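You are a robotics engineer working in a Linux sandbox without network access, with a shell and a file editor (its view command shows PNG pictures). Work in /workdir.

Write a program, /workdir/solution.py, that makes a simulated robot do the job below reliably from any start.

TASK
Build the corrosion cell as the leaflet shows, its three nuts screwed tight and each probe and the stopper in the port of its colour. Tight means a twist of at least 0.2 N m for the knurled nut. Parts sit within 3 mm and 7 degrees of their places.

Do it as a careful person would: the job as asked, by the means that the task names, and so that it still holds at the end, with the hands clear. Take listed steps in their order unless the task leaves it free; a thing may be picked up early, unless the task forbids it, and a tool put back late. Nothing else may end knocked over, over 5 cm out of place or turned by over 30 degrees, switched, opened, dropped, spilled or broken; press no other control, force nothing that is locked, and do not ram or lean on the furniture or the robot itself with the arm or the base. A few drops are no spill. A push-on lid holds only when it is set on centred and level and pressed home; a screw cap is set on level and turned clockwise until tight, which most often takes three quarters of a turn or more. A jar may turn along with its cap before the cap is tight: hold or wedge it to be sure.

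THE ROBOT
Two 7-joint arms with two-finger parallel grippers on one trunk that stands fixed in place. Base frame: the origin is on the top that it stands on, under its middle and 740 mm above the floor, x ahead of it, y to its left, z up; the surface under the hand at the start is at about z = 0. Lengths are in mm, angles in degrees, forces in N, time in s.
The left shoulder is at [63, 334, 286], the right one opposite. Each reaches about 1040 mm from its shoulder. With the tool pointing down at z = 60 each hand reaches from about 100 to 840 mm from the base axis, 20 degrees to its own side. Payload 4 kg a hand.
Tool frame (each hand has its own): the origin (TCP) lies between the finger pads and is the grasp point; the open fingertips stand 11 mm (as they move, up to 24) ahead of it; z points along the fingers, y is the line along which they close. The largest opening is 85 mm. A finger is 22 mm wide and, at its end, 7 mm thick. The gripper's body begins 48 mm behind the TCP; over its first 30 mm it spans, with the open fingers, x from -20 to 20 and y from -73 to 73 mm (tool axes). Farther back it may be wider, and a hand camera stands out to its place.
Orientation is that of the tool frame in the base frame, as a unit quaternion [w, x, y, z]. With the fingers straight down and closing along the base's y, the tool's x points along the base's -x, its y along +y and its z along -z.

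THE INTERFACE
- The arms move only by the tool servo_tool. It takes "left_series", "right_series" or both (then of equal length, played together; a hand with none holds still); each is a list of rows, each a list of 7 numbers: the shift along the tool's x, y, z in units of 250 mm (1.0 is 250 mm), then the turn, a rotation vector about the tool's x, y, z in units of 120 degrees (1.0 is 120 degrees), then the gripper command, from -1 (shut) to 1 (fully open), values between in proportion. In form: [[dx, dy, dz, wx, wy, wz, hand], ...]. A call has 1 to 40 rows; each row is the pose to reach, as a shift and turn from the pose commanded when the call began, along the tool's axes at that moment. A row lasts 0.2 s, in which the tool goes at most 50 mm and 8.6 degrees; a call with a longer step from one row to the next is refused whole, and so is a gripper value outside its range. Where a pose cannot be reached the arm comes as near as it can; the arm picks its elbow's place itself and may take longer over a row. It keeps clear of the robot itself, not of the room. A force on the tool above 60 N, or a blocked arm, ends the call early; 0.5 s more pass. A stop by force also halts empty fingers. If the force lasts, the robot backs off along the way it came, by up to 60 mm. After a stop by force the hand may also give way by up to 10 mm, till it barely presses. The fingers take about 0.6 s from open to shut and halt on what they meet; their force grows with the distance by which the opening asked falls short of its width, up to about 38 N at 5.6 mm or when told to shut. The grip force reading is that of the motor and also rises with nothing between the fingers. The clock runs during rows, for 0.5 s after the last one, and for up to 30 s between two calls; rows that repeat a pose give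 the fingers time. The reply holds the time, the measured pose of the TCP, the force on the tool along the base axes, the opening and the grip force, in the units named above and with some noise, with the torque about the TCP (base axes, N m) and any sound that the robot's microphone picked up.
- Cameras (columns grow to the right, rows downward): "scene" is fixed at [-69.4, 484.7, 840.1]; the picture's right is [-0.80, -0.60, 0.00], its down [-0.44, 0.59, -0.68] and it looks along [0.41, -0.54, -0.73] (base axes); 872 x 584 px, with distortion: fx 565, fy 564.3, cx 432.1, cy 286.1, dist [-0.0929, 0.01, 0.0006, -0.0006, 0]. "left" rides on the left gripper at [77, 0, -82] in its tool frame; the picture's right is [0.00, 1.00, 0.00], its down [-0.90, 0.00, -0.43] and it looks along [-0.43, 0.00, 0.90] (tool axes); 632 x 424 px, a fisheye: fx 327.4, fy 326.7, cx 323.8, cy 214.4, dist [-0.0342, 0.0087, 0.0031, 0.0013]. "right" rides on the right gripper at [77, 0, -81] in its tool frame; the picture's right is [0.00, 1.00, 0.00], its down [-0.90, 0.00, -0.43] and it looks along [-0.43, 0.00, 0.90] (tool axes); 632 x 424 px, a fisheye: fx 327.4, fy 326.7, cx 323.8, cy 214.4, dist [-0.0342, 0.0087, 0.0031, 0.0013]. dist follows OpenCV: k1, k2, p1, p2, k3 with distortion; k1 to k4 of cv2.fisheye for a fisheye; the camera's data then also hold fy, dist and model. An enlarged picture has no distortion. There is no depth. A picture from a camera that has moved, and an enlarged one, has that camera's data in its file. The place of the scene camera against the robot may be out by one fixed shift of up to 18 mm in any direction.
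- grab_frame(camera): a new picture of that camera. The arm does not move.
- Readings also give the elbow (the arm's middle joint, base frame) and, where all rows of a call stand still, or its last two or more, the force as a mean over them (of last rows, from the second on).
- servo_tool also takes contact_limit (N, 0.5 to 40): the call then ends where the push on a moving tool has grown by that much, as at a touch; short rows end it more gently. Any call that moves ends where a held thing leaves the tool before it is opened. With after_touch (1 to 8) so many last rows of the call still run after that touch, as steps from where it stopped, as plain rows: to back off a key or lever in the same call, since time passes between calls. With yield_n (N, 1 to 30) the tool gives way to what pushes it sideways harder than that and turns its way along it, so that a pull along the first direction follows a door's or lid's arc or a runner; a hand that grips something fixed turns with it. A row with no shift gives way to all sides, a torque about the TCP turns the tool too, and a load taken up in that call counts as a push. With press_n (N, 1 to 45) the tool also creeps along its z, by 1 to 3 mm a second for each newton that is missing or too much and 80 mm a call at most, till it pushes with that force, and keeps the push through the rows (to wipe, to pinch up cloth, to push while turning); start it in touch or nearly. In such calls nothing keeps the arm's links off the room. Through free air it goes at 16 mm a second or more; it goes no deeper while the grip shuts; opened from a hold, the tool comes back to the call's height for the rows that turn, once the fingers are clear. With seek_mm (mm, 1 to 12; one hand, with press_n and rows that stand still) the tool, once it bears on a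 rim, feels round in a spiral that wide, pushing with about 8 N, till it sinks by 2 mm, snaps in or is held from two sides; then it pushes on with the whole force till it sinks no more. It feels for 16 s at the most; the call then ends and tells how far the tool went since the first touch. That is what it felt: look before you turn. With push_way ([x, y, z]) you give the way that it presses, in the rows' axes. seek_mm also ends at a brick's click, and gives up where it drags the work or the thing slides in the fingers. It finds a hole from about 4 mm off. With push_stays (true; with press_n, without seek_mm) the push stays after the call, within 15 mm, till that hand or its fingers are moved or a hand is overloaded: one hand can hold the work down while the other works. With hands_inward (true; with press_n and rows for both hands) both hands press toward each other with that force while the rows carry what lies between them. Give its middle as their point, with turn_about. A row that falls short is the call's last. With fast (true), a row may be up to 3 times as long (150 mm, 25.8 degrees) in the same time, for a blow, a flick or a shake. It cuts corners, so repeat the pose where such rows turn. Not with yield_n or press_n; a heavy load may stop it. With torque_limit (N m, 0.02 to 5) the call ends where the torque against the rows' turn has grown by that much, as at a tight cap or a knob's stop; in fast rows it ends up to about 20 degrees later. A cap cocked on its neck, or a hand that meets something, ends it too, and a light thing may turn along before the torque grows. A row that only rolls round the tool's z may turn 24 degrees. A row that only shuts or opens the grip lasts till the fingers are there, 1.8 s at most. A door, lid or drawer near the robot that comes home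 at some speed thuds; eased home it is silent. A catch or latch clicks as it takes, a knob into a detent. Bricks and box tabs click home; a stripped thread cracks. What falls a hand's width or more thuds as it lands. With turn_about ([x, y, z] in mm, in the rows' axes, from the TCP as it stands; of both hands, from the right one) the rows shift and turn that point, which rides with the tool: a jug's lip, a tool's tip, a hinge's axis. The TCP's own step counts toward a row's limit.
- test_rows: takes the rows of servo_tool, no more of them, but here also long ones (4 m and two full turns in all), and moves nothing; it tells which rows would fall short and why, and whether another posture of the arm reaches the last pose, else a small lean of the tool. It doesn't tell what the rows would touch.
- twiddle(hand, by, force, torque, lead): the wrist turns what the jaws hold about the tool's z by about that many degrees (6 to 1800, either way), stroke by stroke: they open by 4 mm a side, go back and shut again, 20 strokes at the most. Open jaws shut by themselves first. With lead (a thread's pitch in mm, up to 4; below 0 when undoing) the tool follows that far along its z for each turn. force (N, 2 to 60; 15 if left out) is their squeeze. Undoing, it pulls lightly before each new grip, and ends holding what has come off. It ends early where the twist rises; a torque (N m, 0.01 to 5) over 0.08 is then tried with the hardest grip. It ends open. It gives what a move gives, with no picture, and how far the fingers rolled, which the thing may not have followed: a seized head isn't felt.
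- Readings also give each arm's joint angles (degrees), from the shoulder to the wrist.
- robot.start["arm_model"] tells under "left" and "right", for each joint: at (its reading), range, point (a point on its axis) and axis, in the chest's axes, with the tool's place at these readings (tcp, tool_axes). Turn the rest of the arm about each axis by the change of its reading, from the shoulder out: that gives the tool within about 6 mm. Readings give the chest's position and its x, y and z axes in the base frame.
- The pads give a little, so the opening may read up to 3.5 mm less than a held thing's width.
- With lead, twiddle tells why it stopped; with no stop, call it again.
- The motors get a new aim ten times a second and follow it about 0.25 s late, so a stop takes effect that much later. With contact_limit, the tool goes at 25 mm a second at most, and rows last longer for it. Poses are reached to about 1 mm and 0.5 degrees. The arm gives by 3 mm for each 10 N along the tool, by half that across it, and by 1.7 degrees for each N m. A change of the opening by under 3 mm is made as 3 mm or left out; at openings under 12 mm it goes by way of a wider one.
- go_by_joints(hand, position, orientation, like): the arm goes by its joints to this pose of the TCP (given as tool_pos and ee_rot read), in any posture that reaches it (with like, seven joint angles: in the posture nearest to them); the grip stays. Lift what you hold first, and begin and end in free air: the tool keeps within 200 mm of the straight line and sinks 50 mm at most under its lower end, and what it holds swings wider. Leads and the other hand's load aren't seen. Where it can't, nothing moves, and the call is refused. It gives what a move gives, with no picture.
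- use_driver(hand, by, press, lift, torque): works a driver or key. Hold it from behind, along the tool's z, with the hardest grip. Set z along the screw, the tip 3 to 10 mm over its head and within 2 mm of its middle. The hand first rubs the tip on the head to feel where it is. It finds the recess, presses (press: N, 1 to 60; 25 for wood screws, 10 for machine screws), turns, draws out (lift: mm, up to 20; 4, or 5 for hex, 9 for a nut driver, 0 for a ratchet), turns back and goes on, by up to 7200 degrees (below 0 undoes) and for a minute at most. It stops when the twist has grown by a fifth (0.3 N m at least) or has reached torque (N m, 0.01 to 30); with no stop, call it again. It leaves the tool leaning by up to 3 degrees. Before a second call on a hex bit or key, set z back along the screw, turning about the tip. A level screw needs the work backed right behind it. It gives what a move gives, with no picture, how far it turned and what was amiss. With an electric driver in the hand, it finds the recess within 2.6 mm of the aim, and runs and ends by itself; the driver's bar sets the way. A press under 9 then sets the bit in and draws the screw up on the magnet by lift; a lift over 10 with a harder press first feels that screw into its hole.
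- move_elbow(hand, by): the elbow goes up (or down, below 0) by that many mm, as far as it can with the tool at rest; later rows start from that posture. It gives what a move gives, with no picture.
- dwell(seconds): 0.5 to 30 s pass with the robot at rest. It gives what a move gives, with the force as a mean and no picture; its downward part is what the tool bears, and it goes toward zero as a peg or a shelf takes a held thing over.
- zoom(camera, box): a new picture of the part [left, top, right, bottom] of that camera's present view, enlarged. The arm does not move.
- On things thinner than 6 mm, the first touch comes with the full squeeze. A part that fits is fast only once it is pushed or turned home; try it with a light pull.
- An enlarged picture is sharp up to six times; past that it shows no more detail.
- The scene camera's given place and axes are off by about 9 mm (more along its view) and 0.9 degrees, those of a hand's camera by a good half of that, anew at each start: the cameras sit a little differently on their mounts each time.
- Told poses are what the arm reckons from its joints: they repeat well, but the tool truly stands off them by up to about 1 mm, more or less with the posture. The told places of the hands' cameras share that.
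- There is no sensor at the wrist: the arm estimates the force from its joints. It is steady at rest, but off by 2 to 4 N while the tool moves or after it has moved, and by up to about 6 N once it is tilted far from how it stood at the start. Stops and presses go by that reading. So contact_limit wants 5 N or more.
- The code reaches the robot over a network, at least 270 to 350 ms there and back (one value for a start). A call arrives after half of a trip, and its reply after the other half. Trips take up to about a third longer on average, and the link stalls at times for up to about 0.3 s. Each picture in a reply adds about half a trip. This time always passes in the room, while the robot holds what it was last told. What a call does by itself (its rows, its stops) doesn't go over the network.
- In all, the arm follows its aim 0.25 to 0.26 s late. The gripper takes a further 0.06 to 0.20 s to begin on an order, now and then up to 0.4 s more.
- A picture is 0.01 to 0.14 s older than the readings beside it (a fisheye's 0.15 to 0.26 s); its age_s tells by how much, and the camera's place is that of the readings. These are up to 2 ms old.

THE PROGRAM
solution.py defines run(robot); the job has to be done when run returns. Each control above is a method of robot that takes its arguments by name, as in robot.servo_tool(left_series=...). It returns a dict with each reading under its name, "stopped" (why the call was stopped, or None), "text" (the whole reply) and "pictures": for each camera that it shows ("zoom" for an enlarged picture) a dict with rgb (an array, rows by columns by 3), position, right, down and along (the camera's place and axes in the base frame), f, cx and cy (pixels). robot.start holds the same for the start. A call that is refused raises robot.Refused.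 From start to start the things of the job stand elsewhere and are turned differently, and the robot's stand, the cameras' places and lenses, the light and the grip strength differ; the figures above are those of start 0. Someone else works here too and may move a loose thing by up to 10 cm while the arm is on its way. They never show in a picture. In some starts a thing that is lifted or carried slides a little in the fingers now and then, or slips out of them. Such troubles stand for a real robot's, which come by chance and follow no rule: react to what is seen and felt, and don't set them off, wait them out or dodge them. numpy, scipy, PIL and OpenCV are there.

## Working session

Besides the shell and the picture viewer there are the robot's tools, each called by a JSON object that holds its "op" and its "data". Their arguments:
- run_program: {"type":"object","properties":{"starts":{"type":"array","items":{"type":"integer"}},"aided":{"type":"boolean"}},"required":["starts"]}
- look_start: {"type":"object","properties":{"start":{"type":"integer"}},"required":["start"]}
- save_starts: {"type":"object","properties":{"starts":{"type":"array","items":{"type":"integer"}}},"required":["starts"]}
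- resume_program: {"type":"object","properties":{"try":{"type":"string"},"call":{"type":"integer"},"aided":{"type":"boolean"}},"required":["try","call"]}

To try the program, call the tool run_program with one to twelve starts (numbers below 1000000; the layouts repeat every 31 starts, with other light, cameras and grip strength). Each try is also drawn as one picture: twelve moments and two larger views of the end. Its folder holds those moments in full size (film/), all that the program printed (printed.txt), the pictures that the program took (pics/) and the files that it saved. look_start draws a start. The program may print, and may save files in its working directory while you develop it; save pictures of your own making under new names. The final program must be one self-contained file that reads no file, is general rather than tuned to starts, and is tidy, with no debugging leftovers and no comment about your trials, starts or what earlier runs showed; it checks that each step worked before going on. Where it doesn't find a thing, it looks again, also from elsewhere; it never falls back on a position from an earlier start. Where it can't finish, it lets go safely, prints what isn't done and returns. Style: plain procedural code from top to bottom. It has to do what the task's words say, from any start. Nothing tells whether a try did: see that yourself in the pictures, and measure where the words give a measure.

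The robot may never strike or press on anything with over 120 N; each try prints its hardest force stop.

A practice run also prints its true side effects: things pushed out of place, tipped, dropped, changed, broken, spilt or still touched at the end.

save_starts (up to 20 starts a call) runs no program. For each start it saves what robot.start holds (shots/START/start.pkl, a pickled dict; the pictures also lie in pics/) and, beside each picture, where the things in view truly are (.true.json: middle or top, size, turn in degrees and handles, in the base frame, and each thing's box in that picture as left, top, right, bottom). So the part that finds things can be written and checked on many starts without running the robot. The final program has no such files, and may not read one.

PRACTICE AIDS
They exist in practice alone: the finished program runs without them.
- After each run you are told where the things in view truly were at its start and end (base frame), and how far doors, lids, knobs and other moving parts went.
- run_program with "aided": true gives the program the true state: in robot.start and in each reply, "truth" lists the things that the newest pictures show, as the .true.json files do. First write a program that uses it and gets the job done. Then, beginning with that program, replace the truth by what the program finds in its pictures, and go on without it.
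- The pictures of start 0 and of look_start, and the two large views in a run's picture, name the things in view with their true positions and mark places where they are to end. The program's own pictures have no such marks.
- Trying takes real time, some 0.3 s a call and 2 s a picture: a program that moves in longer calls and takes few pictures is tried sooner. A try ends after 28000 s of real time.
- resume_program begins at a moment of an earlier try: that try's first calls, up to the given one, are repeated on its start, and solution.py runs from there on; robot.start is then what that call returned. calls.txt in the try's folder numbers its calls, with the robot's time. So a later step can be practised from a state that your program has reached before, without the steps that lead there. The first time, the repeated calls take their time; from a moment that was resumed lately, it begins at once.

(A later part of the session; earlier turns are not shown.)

View /workdir/pics/m1.png

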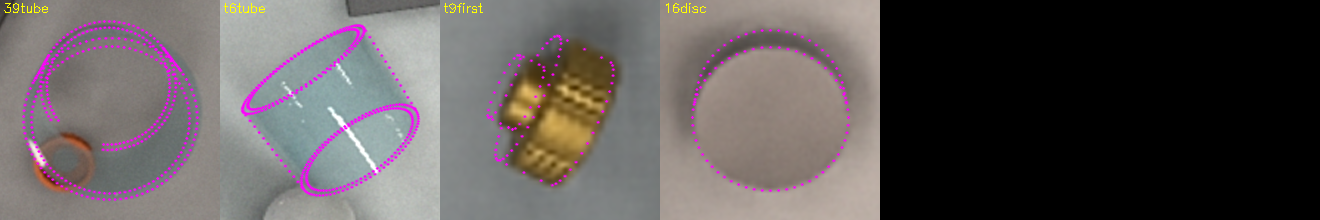

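```bash
cd /workdir && wc -l src/* && cat src/p0_head*
```

```text
  202 src/p0_head.py
  163 src/p1_motion.py
  304 src/p2_plan.py
  324 src/p3_camera.py
  350 src/p4_find.py
  386 src/p5_task.py
 1729 total
"""Builds the corrosion cell: disc, cap, tube, lid, three nuts, then the probes and the stopper.

Lengths are in mm and angles in degrees, in the base frame unless noted. A hand's heading is the
bearing of its camera side; its lean tips the wrist toward that side. A thing's place is the middle
of its foot (for a probe, of the foot of its handle).
"""
import itertools
import math
from types import SimpleNamespace

import cv2
import numpy as np
from scipy import ndimage
from scipy.optimize import least_squares
from scipy.spatial import ConvexHull
from scipy.spatial.transform import Rotation

# The robot.
HANDS = ("left", "right")
SIDE = {"left": 1, "right": -1}
SHOULDER = {"left": np.array([60.0, 330.0, 286.0]), "right": np.array([60.0, -330.0, 286.0])}
UPPER_ARM, FOREARM, WRIST_TO_TCP = 420.8, 314.3, 309.4
CAMERA_PLACE = np.array([77.0, 0.0, -81.7])
CAMERA_AXES = Rotation.from_matrix([[0, -0.9026, -0.4305], [1, 0, 0], [0, -0.4305, 0.9026]]).as_matrix()
UP = np.array([0.0, 0.0, 1.0])
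TRAVEL_HEIGHT, HOVER = 330.0, 120.0
NUDGES = ((0, 0), (0, 0), (1.5, 0), (-1.5, 0), (0, 1.5), (0, -1.5), (3, 0), (-3, 0))
HEADINGS = np.arange(-180.0, 180.0, 10.0)
LEANS, TIPPING_LEANS = (0, 8, -8, 15, -15, 25, -25, 35, -35, 45, -45, -55), range(-75, 50, 5)
SWEEPS = ((340, 0), (260, 60), (480, -60))
MAP_STEP = 3.0
MAP_X, MAP_Y = np.arange(-150.0, 750.0, MAP_STEP), np.arange(-675.0, 720.0, MAP_STEP)

# The kit. width: between the pads; gap: from the foot up to the fingertips; wall: from the axis to the grip;
# slant: the most that the fingers may stand off the axis; lies: the tilts at which it rests and can be told apart.
SHAPES = {
    "disc": SimpleNamespace(radius=19.65, height=14.0, width=40.0, gap=5.0, wall=0.0, slant=55, lies=(0,)),
    "cap": SimpleNamespace(radius=25.8, height=12.0, width=51.5, gap=3.0, wall=0.0, slant=180, lies=(0, 90, 180)),
    "tube": SimpleNamespace(radius=55.2, height=80.0, width=5.0, gap=56.0, wall=52.6, slant=37, lies=(0, 90)),
    "lid": SimpleNamespace(radius=83.4, height=30.0, width=27.3, gap=14.0, wall=0.0, slant=55, lies=(0,)),
    "nut": SimpleNamespace(radius=12.9, height=16.0, width=26.5, gap=3.0, wall=0.0, slant=180, lies=(0, 90, 180)),
    "probe": SimpleNamespace(radius=8.15, height=26.0, width=16.8, gap=5.0, wall=0.0, slant=100, lies=(0, 90)),
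}
SEAT_HEIGHT = {"disc": 14.0, "cap": 19.0, "tube": 14.0, "lid": 94.0, "nut": 110.0}
ENTRY = {"disc": 4.0, "cap": 9.0, "tube": 12.0, "lid": 27.0, "nut": 11.0}
PITCH, THREAD, TIGHT = 1.0, 6.0, 0.2
PLATE_HALF, PLATE_TOP, RING_RADIUS, RING_TOP = 85.0, 14.0, 24.7, 17.3
STUD_RADIUS, STUD_BEARINGS, STUD_TOP = 68.5, (90.0, 200.0, 340.0), 121.0
LID_THICKNESS, LID_FLAT, BOSS_RADIUS, PORT_RADIUS = 10.0, 65.8, 13.5, 35.9
PAINT_RADIUS, PAINT_RISE, STUD_HOLE, TUBE_BORE = 12.3, 1.7, 3.4, 50.1
HUB_RADIUS, HUB_HEIGHT, ROD_RADIUS = 6.5, 5.0, 3.3
BORES = {"cap": 11.9, "nut": 3.0}
RECESSES = {"cap": ((21.1, 0.0), (11.9, 10.0)), "nut": ((3.4, 0.0),)}  # The rings seen from below: radius and height.
HOLDER_HALF, HOLDER_TOP = (82.0, 50.3), 100.0
LEAFLET_HALF, LEAFLET_DEPTH, LEAFLET_TOP = 210.0, 145.0, 264.0
FIXTURES = ("leaflet", "base", "holder")
NUTS = ("first nut", "second nut", "third nut")
# In the leaflet's order: colour, length of rod under the handle, bearing of the port on the lid (None: the boss).
PROBES = {
    "reference electrode": ("blue", 86.0, None),
    "first graphite electrode": ("red", 62.0, 18.0),
    "second graphite electrode": ("red", 62.0, 162.0),
    "port stopper": ("black", 16.0, 306.0),
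    "temperature probe": ("yellow", 54.0, 234.0),
    "gas tube": ("green", 70.0, 90.0),
}

# Colours against the table's: middle and spread of log brightness, log red over green and log blue over green.
COLOURS = {
    "plate": ((-0.66, 0.03, 0.01), (0.22, 0.04, 0.04)),
    "grey": ((-0.33, 0.01, 0.03), (0.1, 0.03, 0.03)),
    "white": ((0.45, 0.02, -0.02), (0.15, 0.04, 0.04)),
    "cream": ((0.03, 0.04, -0.06), (0.25, 0.025, 0.02)),
    "teal": ((-0.2, -0.11, 0.02), (0.25, 0.04, 0.035)),
    "brass": ((0.0, 0.2, -0.62), (0.7, 0.15, 0.2)),
    "orange": ((-0.16, 0.66, -0.87), (0.5, 0.14, 0.25)),
    "red": ((-0.6, 1.1, -0.15), (0.6, 0.35, 0.2)),
    "green": ((-0.8, -0.73, -0.64), (0.6, 0.28, 0.2)),
    "yellow": ((-0.2, 0.24, -1.3), (0.6, 0.12, 0.35)),
    "blue": ((-0.5, -0.38, 0.54), (0.6, 0.22, 0.18)),
    "black": ((-1.25, 0.04, 0.0), (0.35, 0.08, 0.08)),
}
PAINTS = {"disc": "edge", "cap": "orange", "tube": "teal", "lid": "white", "nut": "brass"}
# The share of a thing's edges that a picture must bear out.
LEAST_SUPPORT = {"base": 0.55, "holder": 0.4, "leaflet": 0.3, "lid": 0.45, "tube": 0.2, "disc": 0.42, "cap": 0.5, "nut": 0.47, "probe": 0.4}

state = SimpleNamespace()


class Unfinished(Exception):
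    """The job cannot go on."""


# ---------------------------------------------------------------- geometry

def turn(axis, degrees):
    return cv2.Rodrigues(np.asarray(axis, float) * math.radians(degrees))[0]


def rotvec(R):
    return Rotation.from_matrix(R).as_rotvec(degrees=True)


def wrap(degrees):
    return (degrees + 180.0) % 360.0 - 180.0


def bearing(v):
    return math.degrees(math.atan2(v[1], v[0]))


def spoke(degrees):
    """Level unit vectors at these bearings."""
    a = np.radians(degrees)
    return np.stack([np.cos(a), np.sin(a), np.zeros_like(a)], -1)


def apart(a, b):
    """Distance as seen from above."""
    return math.hypot(a[0] - b[0], a[1] - b[1])


def level_with(p, z):
    return np.array([p[0], p[1], z], float)


def circle(radius, z, count):
    return radius * spoke(np.arange(count) * 360.0 / count) + z * UP


def drum(radius, low, high, count):
    return np.vstack([circle(radius, low, count), circle(radius, high, count)])


def lid_rim(z, count):
    return np.maximum(circle(SHAPES["lid"].radius, z, count), [-math.inf, -LID_FLAT, -math.inf])


def grid(xs, ys, zs):
    return np.stack(np.meshgrid(xs, ys, zs, indexing="ij"), -1).reshape(-1, 3).astype(float)


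def new_thing(name, at, yaw=0.0):
    kind = "nut" if name in NUTS else "probe" if name in PROBES else name
    return SimpleNamespace(name=name, kind=kind, at=np.array(at, float), axes=turn(UP, yaw), in_port=False)


def copy_of(thing):
    return SimpleNamespace(**vars(thing))


def yaw_of(thing):
    return bearing(thing.axes[:, 0])


def tilt_of(thing):
    return math.degrees(math.acos(np.clip(thing.axes[2, 2], -1, 1)))


def lie_of(thing):
    """0 for a thing that stands about upright, 180 for one on its head, else 90."""
    return 0 if tilt_of(thing) < 20 else 180 if tilt_of(thing) > 160 else 90


def righting(axis):
    """The small turn that sets an axis straight up, level or straight down, whichever is nearest."""
    nearest = max((UP, -UP, spoke(bearing(axis))), key=lambda way: way @ axis)
    return turn(np.cross(axis, nearest), math.degrees(1))


def on(thing, points):
    """Points given in a thing's own frame, in the base frame."""
    return thing.at + np.asarray(points, float) @ thing.axes.T


def middle_of(thing):
    return on(thing, SHAPES[thing.kind].height / 2 * UP)


def rod_of(name):
    return PROBES[name][1] if name in PROBES else 0.0


def underside(thing, up=UP):
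    """How far down a round thing reaches, but for its rod."""
    shape, cosine = SHAPES[thing.kind], np.clip(thing.axes[:, 2] @ up, -1, 1)
    return thing.at @ up + min(0.0, shape.height * cosine) - shape.radius * math.sqrt(1 - cosine ** 2)


def laid(name, place, tilt, toward=0.0, yaw=None):
    """A thing that rests on a place, with its top tilted toward a bearing."""
    thing = new_thing(name, place, toward if yaw is None else yaw)
    if tilt:
        thing.axes = turn(spoke(toward + 90), tilt) @ thing.axes
        thing.at = thing.at + place - level_with(middle_of(thing), underside(thing))
    return thing


def upended(thing):
    other = copy_of(thing)
    other.at, other.axes = on(thing, SHAPES[thing.kind].height * UP), thing.axes @ turn([0, 1, 0], 180)
    return other
```

```bash
cd /workdir && cat src/p1_motion* src/p2_plan*
```

```text
# ---------------------------------------------------------------- moving the arms

def tool_axes(heading, lean=0.0):
    return turn(UP, heading) @ np.diag([1.0, -1.0, -1.0]) @ turn([0, 1, 0], -lean)


def heading_of(R):
    return bearing(R[:, 1]) + 90.0


def fingertip(width):
    """How far the fingertips stand ahead of the TCP at this opening."""
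    return math.sqrt(57.5 ** 2 - (width / 2 - 5.5) ** 2) - 33.0


def wrist_of(hand, p, R):
    """From the shoulder to the wrist, with the tool in that pose."""
    return p - WRIST_TO_TCP * R[:, 2] - SHOULDER[hand]


def twist_of(hand, p, R):
    """The hand's heading against the way in which its arm points."""
    return wrap(heading_of(R) - bearing(wrist_of(hand, p, R)))


def posture(hand, p, R):
    """Joint angles that put the tool there with the elbow up."""
    wrist = wrist_of(hand, p, R)
    d, azimuth = np.linalg.norm(wrist), bearing(wrist)
    a, b = UPPER_ARM, FOREARM
    elbow = math.degrees(math.acos(np.clip((d * d - a * a - b * b) / (2 * a * b), -1, 1)))
    pitch = math.degrees(math.acos(wrist[2] / d) - math.acos(np.clip((a * a + d * d - b * b) / (2 * a * d), -1, 1)))
    M = (turn(UP, azimuth) @ turn([0, 1, 0], pitch + elbow)).T @ R @ turn(UP, 180)
    roll = (bearing(M[:, 2]) + 90) % 180 - 90
    M = turn(UP, -roll) @ M
    bend, spin = math.degrees(math.atan2(M[0, 2], M[2, 2])), math.degrees(math.atan2(M[1, 0], M[1, 1]))
    s = SIDE[hand]
    return np.array([-s * azimuth, pitch, 0.0, elbow, s * roll, bend, s * spin])


def ask(method, **arguments):
    reply = getattr(state.robot, method)(**arguments)
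    if "clock" in reply:
        state.now = reply
    return reply


def tool_pose(hand):
    w, x, y, z = state.now[hand + "_ee_rot"]
    return np.array(state.now[hand + "_tool_pos"], float), Rotation.from_quat([x, y, z, w]).as_matrix()


def track(hand, p, R, sure):
    """Keeps up the estimate of the pose last commanded, from which the next rows count."""
    measured_p, measured_R = tool_pose(hand)
    shift, twist = measured_p - p, rotvec(measured_R @ R.T)
    if not sure or np.linalg.norm(shift) > 1.5 or np.linalg.norm(twist) > 0.8:
        state.aim[hand], state.trust[hand] = (measured_p, measured_R), 1
        return
    n = state.trust[hand] = min(state.trust[hand] + 1, 4)
    state.aim[hand] = (p + shift / n, turn(twist, 1 / n) @ R)


def rows_to(hand, poses):
    p0, R0 = state.aim[hand]
    return np.array([[*(R0.T @ (p - p0) / 250), *(rotvec(R0.T @ R) / 120), state.grip[hand]] for p, R in poses]).tolist()


def play(hand, poses, **options):
    """Goes through the poses, in calls short enough to turn by less than half a turn."""
    for first in range(0, len(poses), 24):
        chunk = poses[first:first + 24]
        reply = ask("servo_tool", **{hand + "_series": rows_to(hand, chunk)}, **options)
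        track(hand, *chunk[-1], sure=not reply["stopped"] and "press_n" not in options)
        if reply["stopped"]:
            break
    return reply


def steps(first, last, step):
    """Poses along the straight line from one pose to another."""
    (p0, R0), (p, R) = first, last
    twist = rotvec(R @ R0.T)
    n = max(1, math.ceil(np.linalg.norm(p - p0) / step), math.ceil(np.linalg.norm(twist) / 7))
    return [(p0 + (p - p0) * k / n, turn(twist, k / n) @ R0) for k in range(1, n + 1)]


def move(hand, p, R=None, step=30.0, **options):
    poses = steps(state.aim[hand], (p, state.aim[hand][1] if R is None else R), step)
    return play(hand, poses + poses[-1:], **options)


def set_opening(hand, width):
    state.grip[hand] = float(np.clip(width / 42.5 - 1, -1, 1))
    return play(hand, [state.aim[hand]] * 2)


def opening(hand):
    return float(state.now[hand + "_width"])


def around(hand, outward, radius, z, twist=0.0, lean=0.0):
    """A pose in polar terms about the hand's shoulder; outward is the angle away from the other arm."""
    azimuth = outward * SIDE[hand]
    return SHOULDER[hand] * [1, 1, 0] + radius * spoke(azimuth) + z * UP, tool_axes(azimuth + twist, lean)


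def swing(hand, p, R):
    """Goes by the joints, which also puts the elbow up again. Both ends must be high in free air."""
    x, y, z, w = Rotation.from_matrix(R).as_quat().tolist()
    try:
        reply = ask("go_by_joints", hand=hand, position=p.tolist(), orientation=[w, x, y, z], like=posture(hand, p, R).tolist())
    except state.robot.Refused:
        return False
    state.trust[hand] = 4
    track(hand, p, R, sure=not reply["stopped"])
    return np.linalg.norm(tool_pose(hand)[0] - p) < 10


def within_reach(hand, p, R):
    """The pose, moved toward or away from the shoulder as far as the arm's length calls for."""
    wrist = wrist_of(hand, p, R)
    radius, (least, most) = math.hypot(wrist[0], wrist[1]), np.sqrt(np.maximum(np.array([260.0, 715.0]) ** 2 - wrist[2] ** 2, 0.0))
    return p + (np.clip(radius, least, most) - radius) * spoke(bearing(wrist)), R


def overhead(hand, p, R):
    """The upright pose at travelling height over a lower one."""
    if p[2] > TRAVEL_HEIGHT - 5:
        return p, R
    return within_reach(hand, level_with(p, TRAVEL_HEIGHT), tool_axes(heading_of(R)))


def rise(hand):
    if state.aim[hand][0][2] < TRAVEL_HEIGHT - 5:
        move(hand, *overhead(hand, *state.aim[hand]), step=40)


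def park(hand):
    if not state.parked[hand]:
        rise(hand)
        state.parked[hand] = swing(hand, *around(hand, 40, 350, 420))


def travel(hand, p, R):
    """Takes an empty hand up, over everything on the table and down to the pose. The other arm stands aside."""
    park(HANDS[1 - HANDS.index(hand)])
    rise(hand)
    state.parked[hand] = False
    top = overhead(hand, p, R)
    if not swing(hand, *top) and not (swing(hand, *around(hand, -10, 380, 400)) and swing(hand, *top)):
        return False
    if p[2] < top[0][2]:
        move(hand, p, R, step=40)
    return np.linalg.norm(tool_pose(hand)[0] - p) < 10


def reaches(hand, p, R):
    """Asks the robot whether a straight line from here ends at that pose."""
    reply = ask("test_rows", **{hand + "_series": rows_to(hand, [(p, R)])})
    return "fall short" not in reply["text"]


# ---------------------------------------------------------------- choosing grips that reach and touch nothing

def beads(points, radius=0.0):
    points = np.asarray(points, float)
    return np.column_stack([points, np.full(len(points), radius)])


def body(thing):
    """A thing's upper surface, as beads: rows of x, y, z and radius."""
    if thing.kind == "base":
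        side = np.linspace(-PLATE_HALF, PLATE_HALF, 15)
        studs = [STUD_RADIUS * spoke(a) + z * UP for a in STUD_BEARINGS for z in np.arange(STUD_TOP - 3, 14, -6)]
        parts = [beads(grid(side, side, [PLATE_TOP])), beads(circle(58.5, 22, 60), 3), beads(studs, 3)]
    elif thing.kind == "holder":
        x, y = HOLDER_HALF
        parts = [beads(grid(np.linspace(-x, x, 21), np.linspace(-y, y, 15), [HOLDER_TOP])),
                 beads(grid(np.linspace(-x, x, 15), [-y, y], [20, 40, 60, 80])),
                 beads(grid([-x, x], np.linspace(-y, y, 11), [20, 40, 60, 80])),
                 beads(grid(np.linspace(-x, x, 21), [-y - 4, y + 4], [4]))]
    elif thing.kind == "leaflet":
        panel = grid(np.linspace(-LEAFLET_HALF, LEAFLET_HALF, 29), np.linspace(0, LEAFLET_DEPTH, 23), [0])
        parts = [beads(panel + np.outer(panel[:, 1], UP) * LEAFLET_TOP / LEAFLET_DEPTH, 6)]
    elif thing.kind == "lid":
        rim = lid_rim(LID_THICKNESS, 60)
        parts = [beads(rim), beads(rim * [0.6, 0.6, 1]), beads(circle(BOSS_RADIUS, SHAPES["lid"].height, 12))]
    else:
        shape = SHAPES[thing.kind]
        top = shape.height + (8 if thing.kind == "probe" else 0)
        parts = [beads(circle(shape.radius, z, int(shape.radius) + 4)) for z in np.arange(top, 0, -20)]
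    rows = np.vstack(parts)
    return np.column_stack([on(thing, rows[:, :3]), rows[:, 3]])


def robot_body():
    """The trunk between the arms, and the arms' own columns."""
    pole = np.linspace([0, 0, 105], [-180, 0, 800], 50)
    plate = grid(np.linspace(-118, 76, 21), np.linspace(-32, 32, 7), [88, 112])
    parts = [beads(pole, 21), beads(plate, 3), beads(grid([0], [0], np.arange(0, 70, 10)), 54)]
    for x, y, z in SHOULDER.values():
        parts += [beads(grid([x], [y], np.arange(0, z, 15)), 51), beads([[x, y, z]], 76)]
    return np.vstack(parts)


def obstacles(without=()):
    return np.vstack([robot_body()] + [body(thing) for name, thing in state.things.items() if name not in without])


def hand_boxes(width):
    """The hand in its own frame, as the low and high corners of boxes."""
    half, tip = width / 2, fingertip(width)
    span = 64 + width / 8
    return np.array([
        [[-11, half, tip - 45], [11, half + 13, tip]],
        [[-11, -half - 13, tip - 45], [11, -half, tip]],
        [[-19, 0.7 * half, -60], [19, half + 33, tip - 41]],
        [[-19, -half - 33, -60], [19, -0.7 * half, tip - 41]],
        [[-20, -span, -100], [20, span, -55]],
        [[-38, -42, -330], [38, 42, -82]],
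        [[-54, -20, -118], [-30, 20, -82]],
        [[30, -16, -125], [104, 16, -78]],
        [[30, -50, -165], [82, 50, -138]],
    ], float)


def room(boxes, p, R, rows):
    """The least distance from boxes that ride on the tool to these beads, up to 40 mm."""
    local = (rows[:, :3] - p) @ R
    low, high = boxes[:, 0].min(0), boxes[:, 1].max(0)
    near = (np.abs(local - (low + high) / 2) < (high - low) / 2 + rows[:, 3:] + 40).all(1)
    outside = np.maximum(np.maximum(boxes[:, :1] - local[near], local[near] - boxes[:, 1:]), 0)
    return (np.linalg.norm(outside, axis=2) - rows[near, 3]).min(initial=40.0)


def lowest_points(boxes, p, R):
    return p[2] + np.minimum(boxes[:, 0] * R[2], boxes[:, 1] * R[2]).sum(1)


def clears_table(p, R):
    """Whether all of the hand but the fingers stays well above the table."""
    return lowest_points(hand_boxes(40)[2:], p, R).min() > 18


def clearance(p, R, width, way, rows):
    """The least distance from the hand to these beads as it comes down, and then along way to the pose."""
    boxes = hand_boxes(width)
    rows = rows[rows[:, 2] + rows[:, 3] > lowest_points(boxes, p, R).min() - 1]
    offsets = [back * way for back in (0, 35, 80, HOVER)] + [HOVER * way + up * UP for up in (70, 150)]
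    return min(room(boxes, p + offset, R, rows) for offset in offsets)


def strain(hand, p, R):
    """How awkward a pose is for the arm; infinite where it is out of reach."""
    distance = np.linalg.norm(wrist_of(hand, p, R))
    if not 262 < distance < 700:
        return math.inf
    joints, twist = posture(hand, p, R), twist_of(hand, p, R)
    swing_angle, _, _, _, roll, bend, spin = np.abs(joints)
    if joints[5] < -15:  # The wrist gets there by rolling round, not by bending back.
        roll, spin = 180 - roll, 180 - spin
    if swing_angle > 150 or bend > 110 or roll > 135 or abs(twist) > 165:
        return math.inf
    twist_when_upright = twist + wrap(bearing(wrist_of(hand, p, R)) - bearing(p - SHOULDER[hand]))
    near_limits = 2 * max(0, spin - 140, abs(twist) - 150, abs(twist_when_upright) - 150) + max(0, bend - 95)
    return (spin / 60) ** 2 + (roll / 40) ** 2 + near_limits + max(0, 310 - distance, distance - 630) / 5


def pose_cost(hand, p, R, width, way, rows):
    cost = strain(hand, p, R)
    if math.isinf(cost):
        return cost
    least = clearance(p, R, width, way, rows)
    return math.inf if least < 3 else cost + 60 / least


def new_grip(kind, lean=0.0, tip=0.0, side=1, endwise=False):
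    """A way to hold a thing. tip: the change of lean on the way; side: of the tube's axis; endwise: by its two ends."""
    return SimpleNamespace(lean=lean, tip=tip, side=side, endwise=endwise, width=SHAPES[kind].height if endwise else SHAPES[kind].width)


def grip_pose(thing, heading, grip):
    """Where the tool stands when it holds a thing, the pads clear of what it rests on now and after the tip."""
    shape, R, axis = SHAPES[thing.kind], tool_axes(heading, grip.lean), thing.axes[:, 2]
    gap = 3.0 if thing.kind == "disc" and grip.lean else shape.gap
    pad = np.array([11 * R[:, 0], 8 * R[:, 2]])
    if grip.endwise:
        pinch = middle_of(thing) - (shape.radius - 12) * R[:, 2]
    else:
        pinch = thing.at + grip.side * shape.wall * R[:, 1] + (gap + np.abs(pad @ axis).sum()) * axis
    for up in (UP, R @ tool_axes(heading, grip.lean + grip.tip)[2]):
        pinch = pinch + max(0.0, underside(thing, up) + 2.5 + np.abs(pad @ up).sum() - pinch @ up) * up
    return pinch - (fingertip(grip.width) - 8) * R[:, 2], R


def way_in(kind, R):
    """Probes are approached and left straight from above, everything else along the fingers."""
    return UP if kind == "probe" else -R[:, 2]


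def pose_costs(hand, kind, poses, width, rows):
    p, R = poses[0]
    rows = rows[np.hypot(*(rows[:, :2] - p[:2]).T) < 260 + 2 * SHAPES[kind].wall + 450 * math.hypot(*R[:2, 2])]
    return np.array([pose_cost(hand, p, R, min(width, 85), way_in(kind, R), rows) for p, R in poses])


def facings(thing):
    """The headings at which the pads can close across a thing, each set with the thing's tilt toward them."""
    if lie_of(thing) != 90:
        return [(HEADINGS, lie_of(thing))]
    azimuth, tilt = np.array([bearing(thing.axes[:, 2])]), tilt_of(thing)
    return [(azimuth, tilt), (azimuth + 180, -tilt)]


def grips(thing, goal, leans):
    """The ways to take a thing and have it lie as at goal, the plainest first: cost, grip, first and last headings."""
    kind, shape, options = thing.kind, SHAPES[thing.kind], []
    for (firsts, before), (lasts, after), lean in itertools.product(facings(thing), facings(goal), leans):
        tip = wrap(after - before)
        cost = max(abs(lean), abs(lean + tip)) + max(0, tip) / 3 * (kind == "probe")
        if abs(tip) < 120 and abs(wrap(lean - before)) <= shape.slant:
            options += [(cost, new_grip(kind, lean, tip, side), firsts, lasts) for side in ((1, -1) if shape.wall else (1,))]
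        if lie_of(thing) == lie_of(goal) == 90 and abs(tip) < 20 and kind != "probe":
            options += [(abs(lean) + 20, new_grip(kind, lean, endwise=True), firsts + 90, lasts + 90)]
    return sorted(options, key=lambda option: option[0])


def plan_carry(thing, goal, leans, shunned=()):
    """The cheapest way for one hand to take a thing and set it down at goal, or None."""
    rows, keyed = obstacles([thing.name]), goal.seat and thing.kind == "lid"
    best = None
    for askew, grip, firsts, lasts in grips(thing, goal, leans):
        if cost_of(best) < askew + 12:
            break
        lasts = lasts + (wrap(yaw_of(goal) - yaw_of(thing)) if keyed else 0.0)
        p, R = grip_pose(thing, firsts[0], grip)
        hold, last = (thing.at - p) @ R, tool_axes(lasts[0], grip.lean + grip.tip)
        if not (clears_table(p, R) and clears_table(goal.at - last @ hold, last)):
            continue
        taking = [grip_pose(thing, heading, grip) for heading in firsts]
        for hand in HANDS:
            take = pose_costs(hand, thing.kind, taking, grip.width + 20, rows)
            for earlier in shunned:
                if (earlier.hand, earlier.lean) == (hand, grip.lean):
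                    take[np.abs(wrap(firsts - earlier.take)) < 25] += 15
            if np.isinf(take).all():
                continue
            leaving = [(goal.at - R @ hold, R) for R in [tool_axes(heading, grip.lean + grip.tip) for heading in lasts]]
            leave = pose_costs(hand, thing.kind, leaving, grip.width + 12, rows)
            i = np.argmin(take + leave if keyed else take)
            j = i if keyed else np.argmin(leave)
            if askew + take[i] + leave[j] < cost_of(best):
                best = SimpleNamespace(**vars(grip), hand=hand, take=firsts[i], leave=lasts[j], goal=goal, cost=askew + take[i] + leave[j])
    return best


def cost_of(plan):
    return plan.cost if plan else math.inf


def as_goal(thing, seat=False):
    """A goal is the thing as it is to end. Its entry is how far it goes into something on the way there."""
    entry = ENTRY[thing.kind] if seat and thing.kind in ENTRY else 0.0 if lie_of(thing) else rod_of(thing.name)
    return SimpleNamespace(**{**vars(thing), "entry": entry, "seat": seat})


def resting_goals(name, lie=0):
    """Ways to put a thing down on the bare table so that it can be taken again, the roomiest places first."""
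    rows, shape = obstacles([name]), SHAPES[state.things[name].kind]
    rows = rows[rows[:, 2] - rows[:, 3] < 200]
    radius = math.hypot(shape.radius, shape.height / 2 + rod_of(name)) if lie == 90 else shape.radius
    places = []
    for at in grid(np.arange(130, 521, 20), np.arange(-400, 401, 20), [0]):
        free = (np.hypot(*(rows[:, :2] - at[:2]).T) - rows[:, 3]).min() - radius
        on_table = (state.table @ [at[0], at[1], 1]).max() < -radius
        reach = [apart(at, SHOULDER[hand]) for hand in HANDS]
        if free > 15 and on_table and max(reach) < 660 and min(reach) > 200:
            places.append((min(free, 90) - 0.1 * abs(min(reach) - 400), at))
    chosen = []
    for _, at in sorted(places, key=lambda place: -place[0]):
        if all(apart(at, other) > 50 for other in chosen):
            chosen.append(at)
    return [as_goal(laid(name, at, lie, yaw)) for at in chosen[:8] for yaw in (range(0, 360, 45) if lie == 90 else [0])]


def plan_righting(thing, seat, shunned):
    """Plans the next step for a thing that has fallen over: to upright, or to lie where it can be set upright."""
    uprights = [seat] if thing.kind == "probe" else resting_goals(thing.name)[:3]

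    def to_upright(start, shunned=()):
        return min([plan_carry(start, goal, TIPPING_LEANS, shunned) for goal in uprights], key=cost_of, default=None)

    best = to_upright(thing, shunned)
    least = cost_of(best)
    for k, goal in enumerate(resting_goals(thing.name, 90) if lie_of(thing) else ()):
        if least < 100 + 2 * k:
            break
        first = plan_carry(thing, goal, TIPPING_LEANS, shunned)
        cost = max(cost_of(first), cost_of(first and to_upright(goal))) + 25
        if cost < least:
            best, least = first, cost
    if not best and lie_of(thing) == 180:
        best = min([plan_carry(thing, goal, LEANS, shunned) for goal in resting_goals(thing.name, 180)[:2]], key=cost_of, default=None)
    return best


def plan_move(name, seat, shunned):
    """Plans the way to the seat; where no upright grip does it, the way to a resting place on the table."""
    thing = state.things[name]
    if name == "tube" and lie_of(thing) == 90:  # Its two ends are alike.
        plans = [(plan_righting(end, seat, shunned), end) for end in (thing, upended(thing))]
        best, state.things[name] = min(plans, key=lambda pair: cost_of(pair[0]) + 100 * bool(pair[0] and lie_of(pair[0].goal)))
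        return best
    if tilt_of(thing) > 4:
        return plan_righting(thing, seat, shunned)
    if thing.kind == "probe":
        return plan_carry(thing, seat, LEANS[:7], shunned)
    best = plan_carry(thing, seat, (0,), shunned)
    least = cost_of(best)
    for goal in resting_goals(name) if least > 35 else ():
        goal.axes = thing.axes
        onward = plan_carry(goal, seat, (0,))
        first = plan_carry(thing, goal, LEANS, shunned) if cost_of(onward) + 15 < least else None
        if first and max(first.cost - abs(first.lean), onward.cost) + 15 < least:
            best, least = first, max(first.cost - abs(first.lean), onward.cost) + 15
        if least < 45 and not best.goal.seat:
            break
    return best


def plan_stance(name):
    """The hand, the middle heading and the sweep to either side with which a nut on its stud can be turned."""
    grip = new_grip("nut")
    poses, rows = [grip_pose(state.things[name], heading, grip) for heading in HEADINGS], obstacles([name])
    costs = {hand: pose_costs(hand, "nut", poses, grip.width + 16, rows) for hand in HANDS}
    options = []
    for hand in HANDS:
        for tens in (9, 7, 5, 3):
            worst = ndimage.maximum_filter1d(costs[hand], 2 * tens + 1, mode="wrap")
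            options.append((worst.min() + 4 * (9 - tens), hand, HEADINGS[np.argmin(worst)], 10.0 * tens))
    cost, hand, heading, sweep = min(options)
    if math.isinf(cost):
        raise Unfinished(f"no hand can turn the {name}")
    return SimpleNamespace(**vars(grip), hand=hand, heading=heading, sweep=sweep)


def overflown(poses, rows):
    """At how many of these poses the tool stands over one of these beads."""
    return sum((np.hypot(*(rows[:, :2] - p[:2]).T) - rows[:, 3]).min() < 35 for p, _ in poses)


def route(hand, first, last, bow=0.0):
    """Poses from one pose to another at its height. The wrist goes straight, but for a bow and the arm's own column."""
    wrists = [wrist_of(hand, *pose) for pose in (first, last)]
    (a0, a1), (r0, r1) = [bearing(wrist) for wrist in wrists], [math.hypot(*wrist[:2]) for wrist in wrists]
    t0, t1 = [twist_of(hand, *pose) for pose in (first, last)]
    lean0, lean1 = [turn(UP, -heading_of(R)) @ R for _, R in (first, last)]
    span, poses = (a1 - a0) / 180, [first]
    for s in np.linspace(0.125, 1, 8):
        chord = max(np.sinc(span), 0.0) / (np.sinc(span * (1 - s)) * (1 - s) / r0 + np.sinc(span * s) * s / r1)
        radius = r1 if s == 1 else max(chord + bow * math.sin(math.pi * s), min(r0, r1, 230))
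        azimuth = a0 + s * (a1 - a0)
        R = turn(UP, azimuth + t0 + s * (t1 - t0)) @ turn(rotvec(lean1 @ lean0.T), s) @ lean0
        p = level_with(SHOULDER[hand] + radius * spoke(azimuth) + WRIST_TO_TCP * R[:, 2], first[0][2])
        poses += steps(poses[-1], within_reach(hand, p, R), 36)
    return poses[1:]
```

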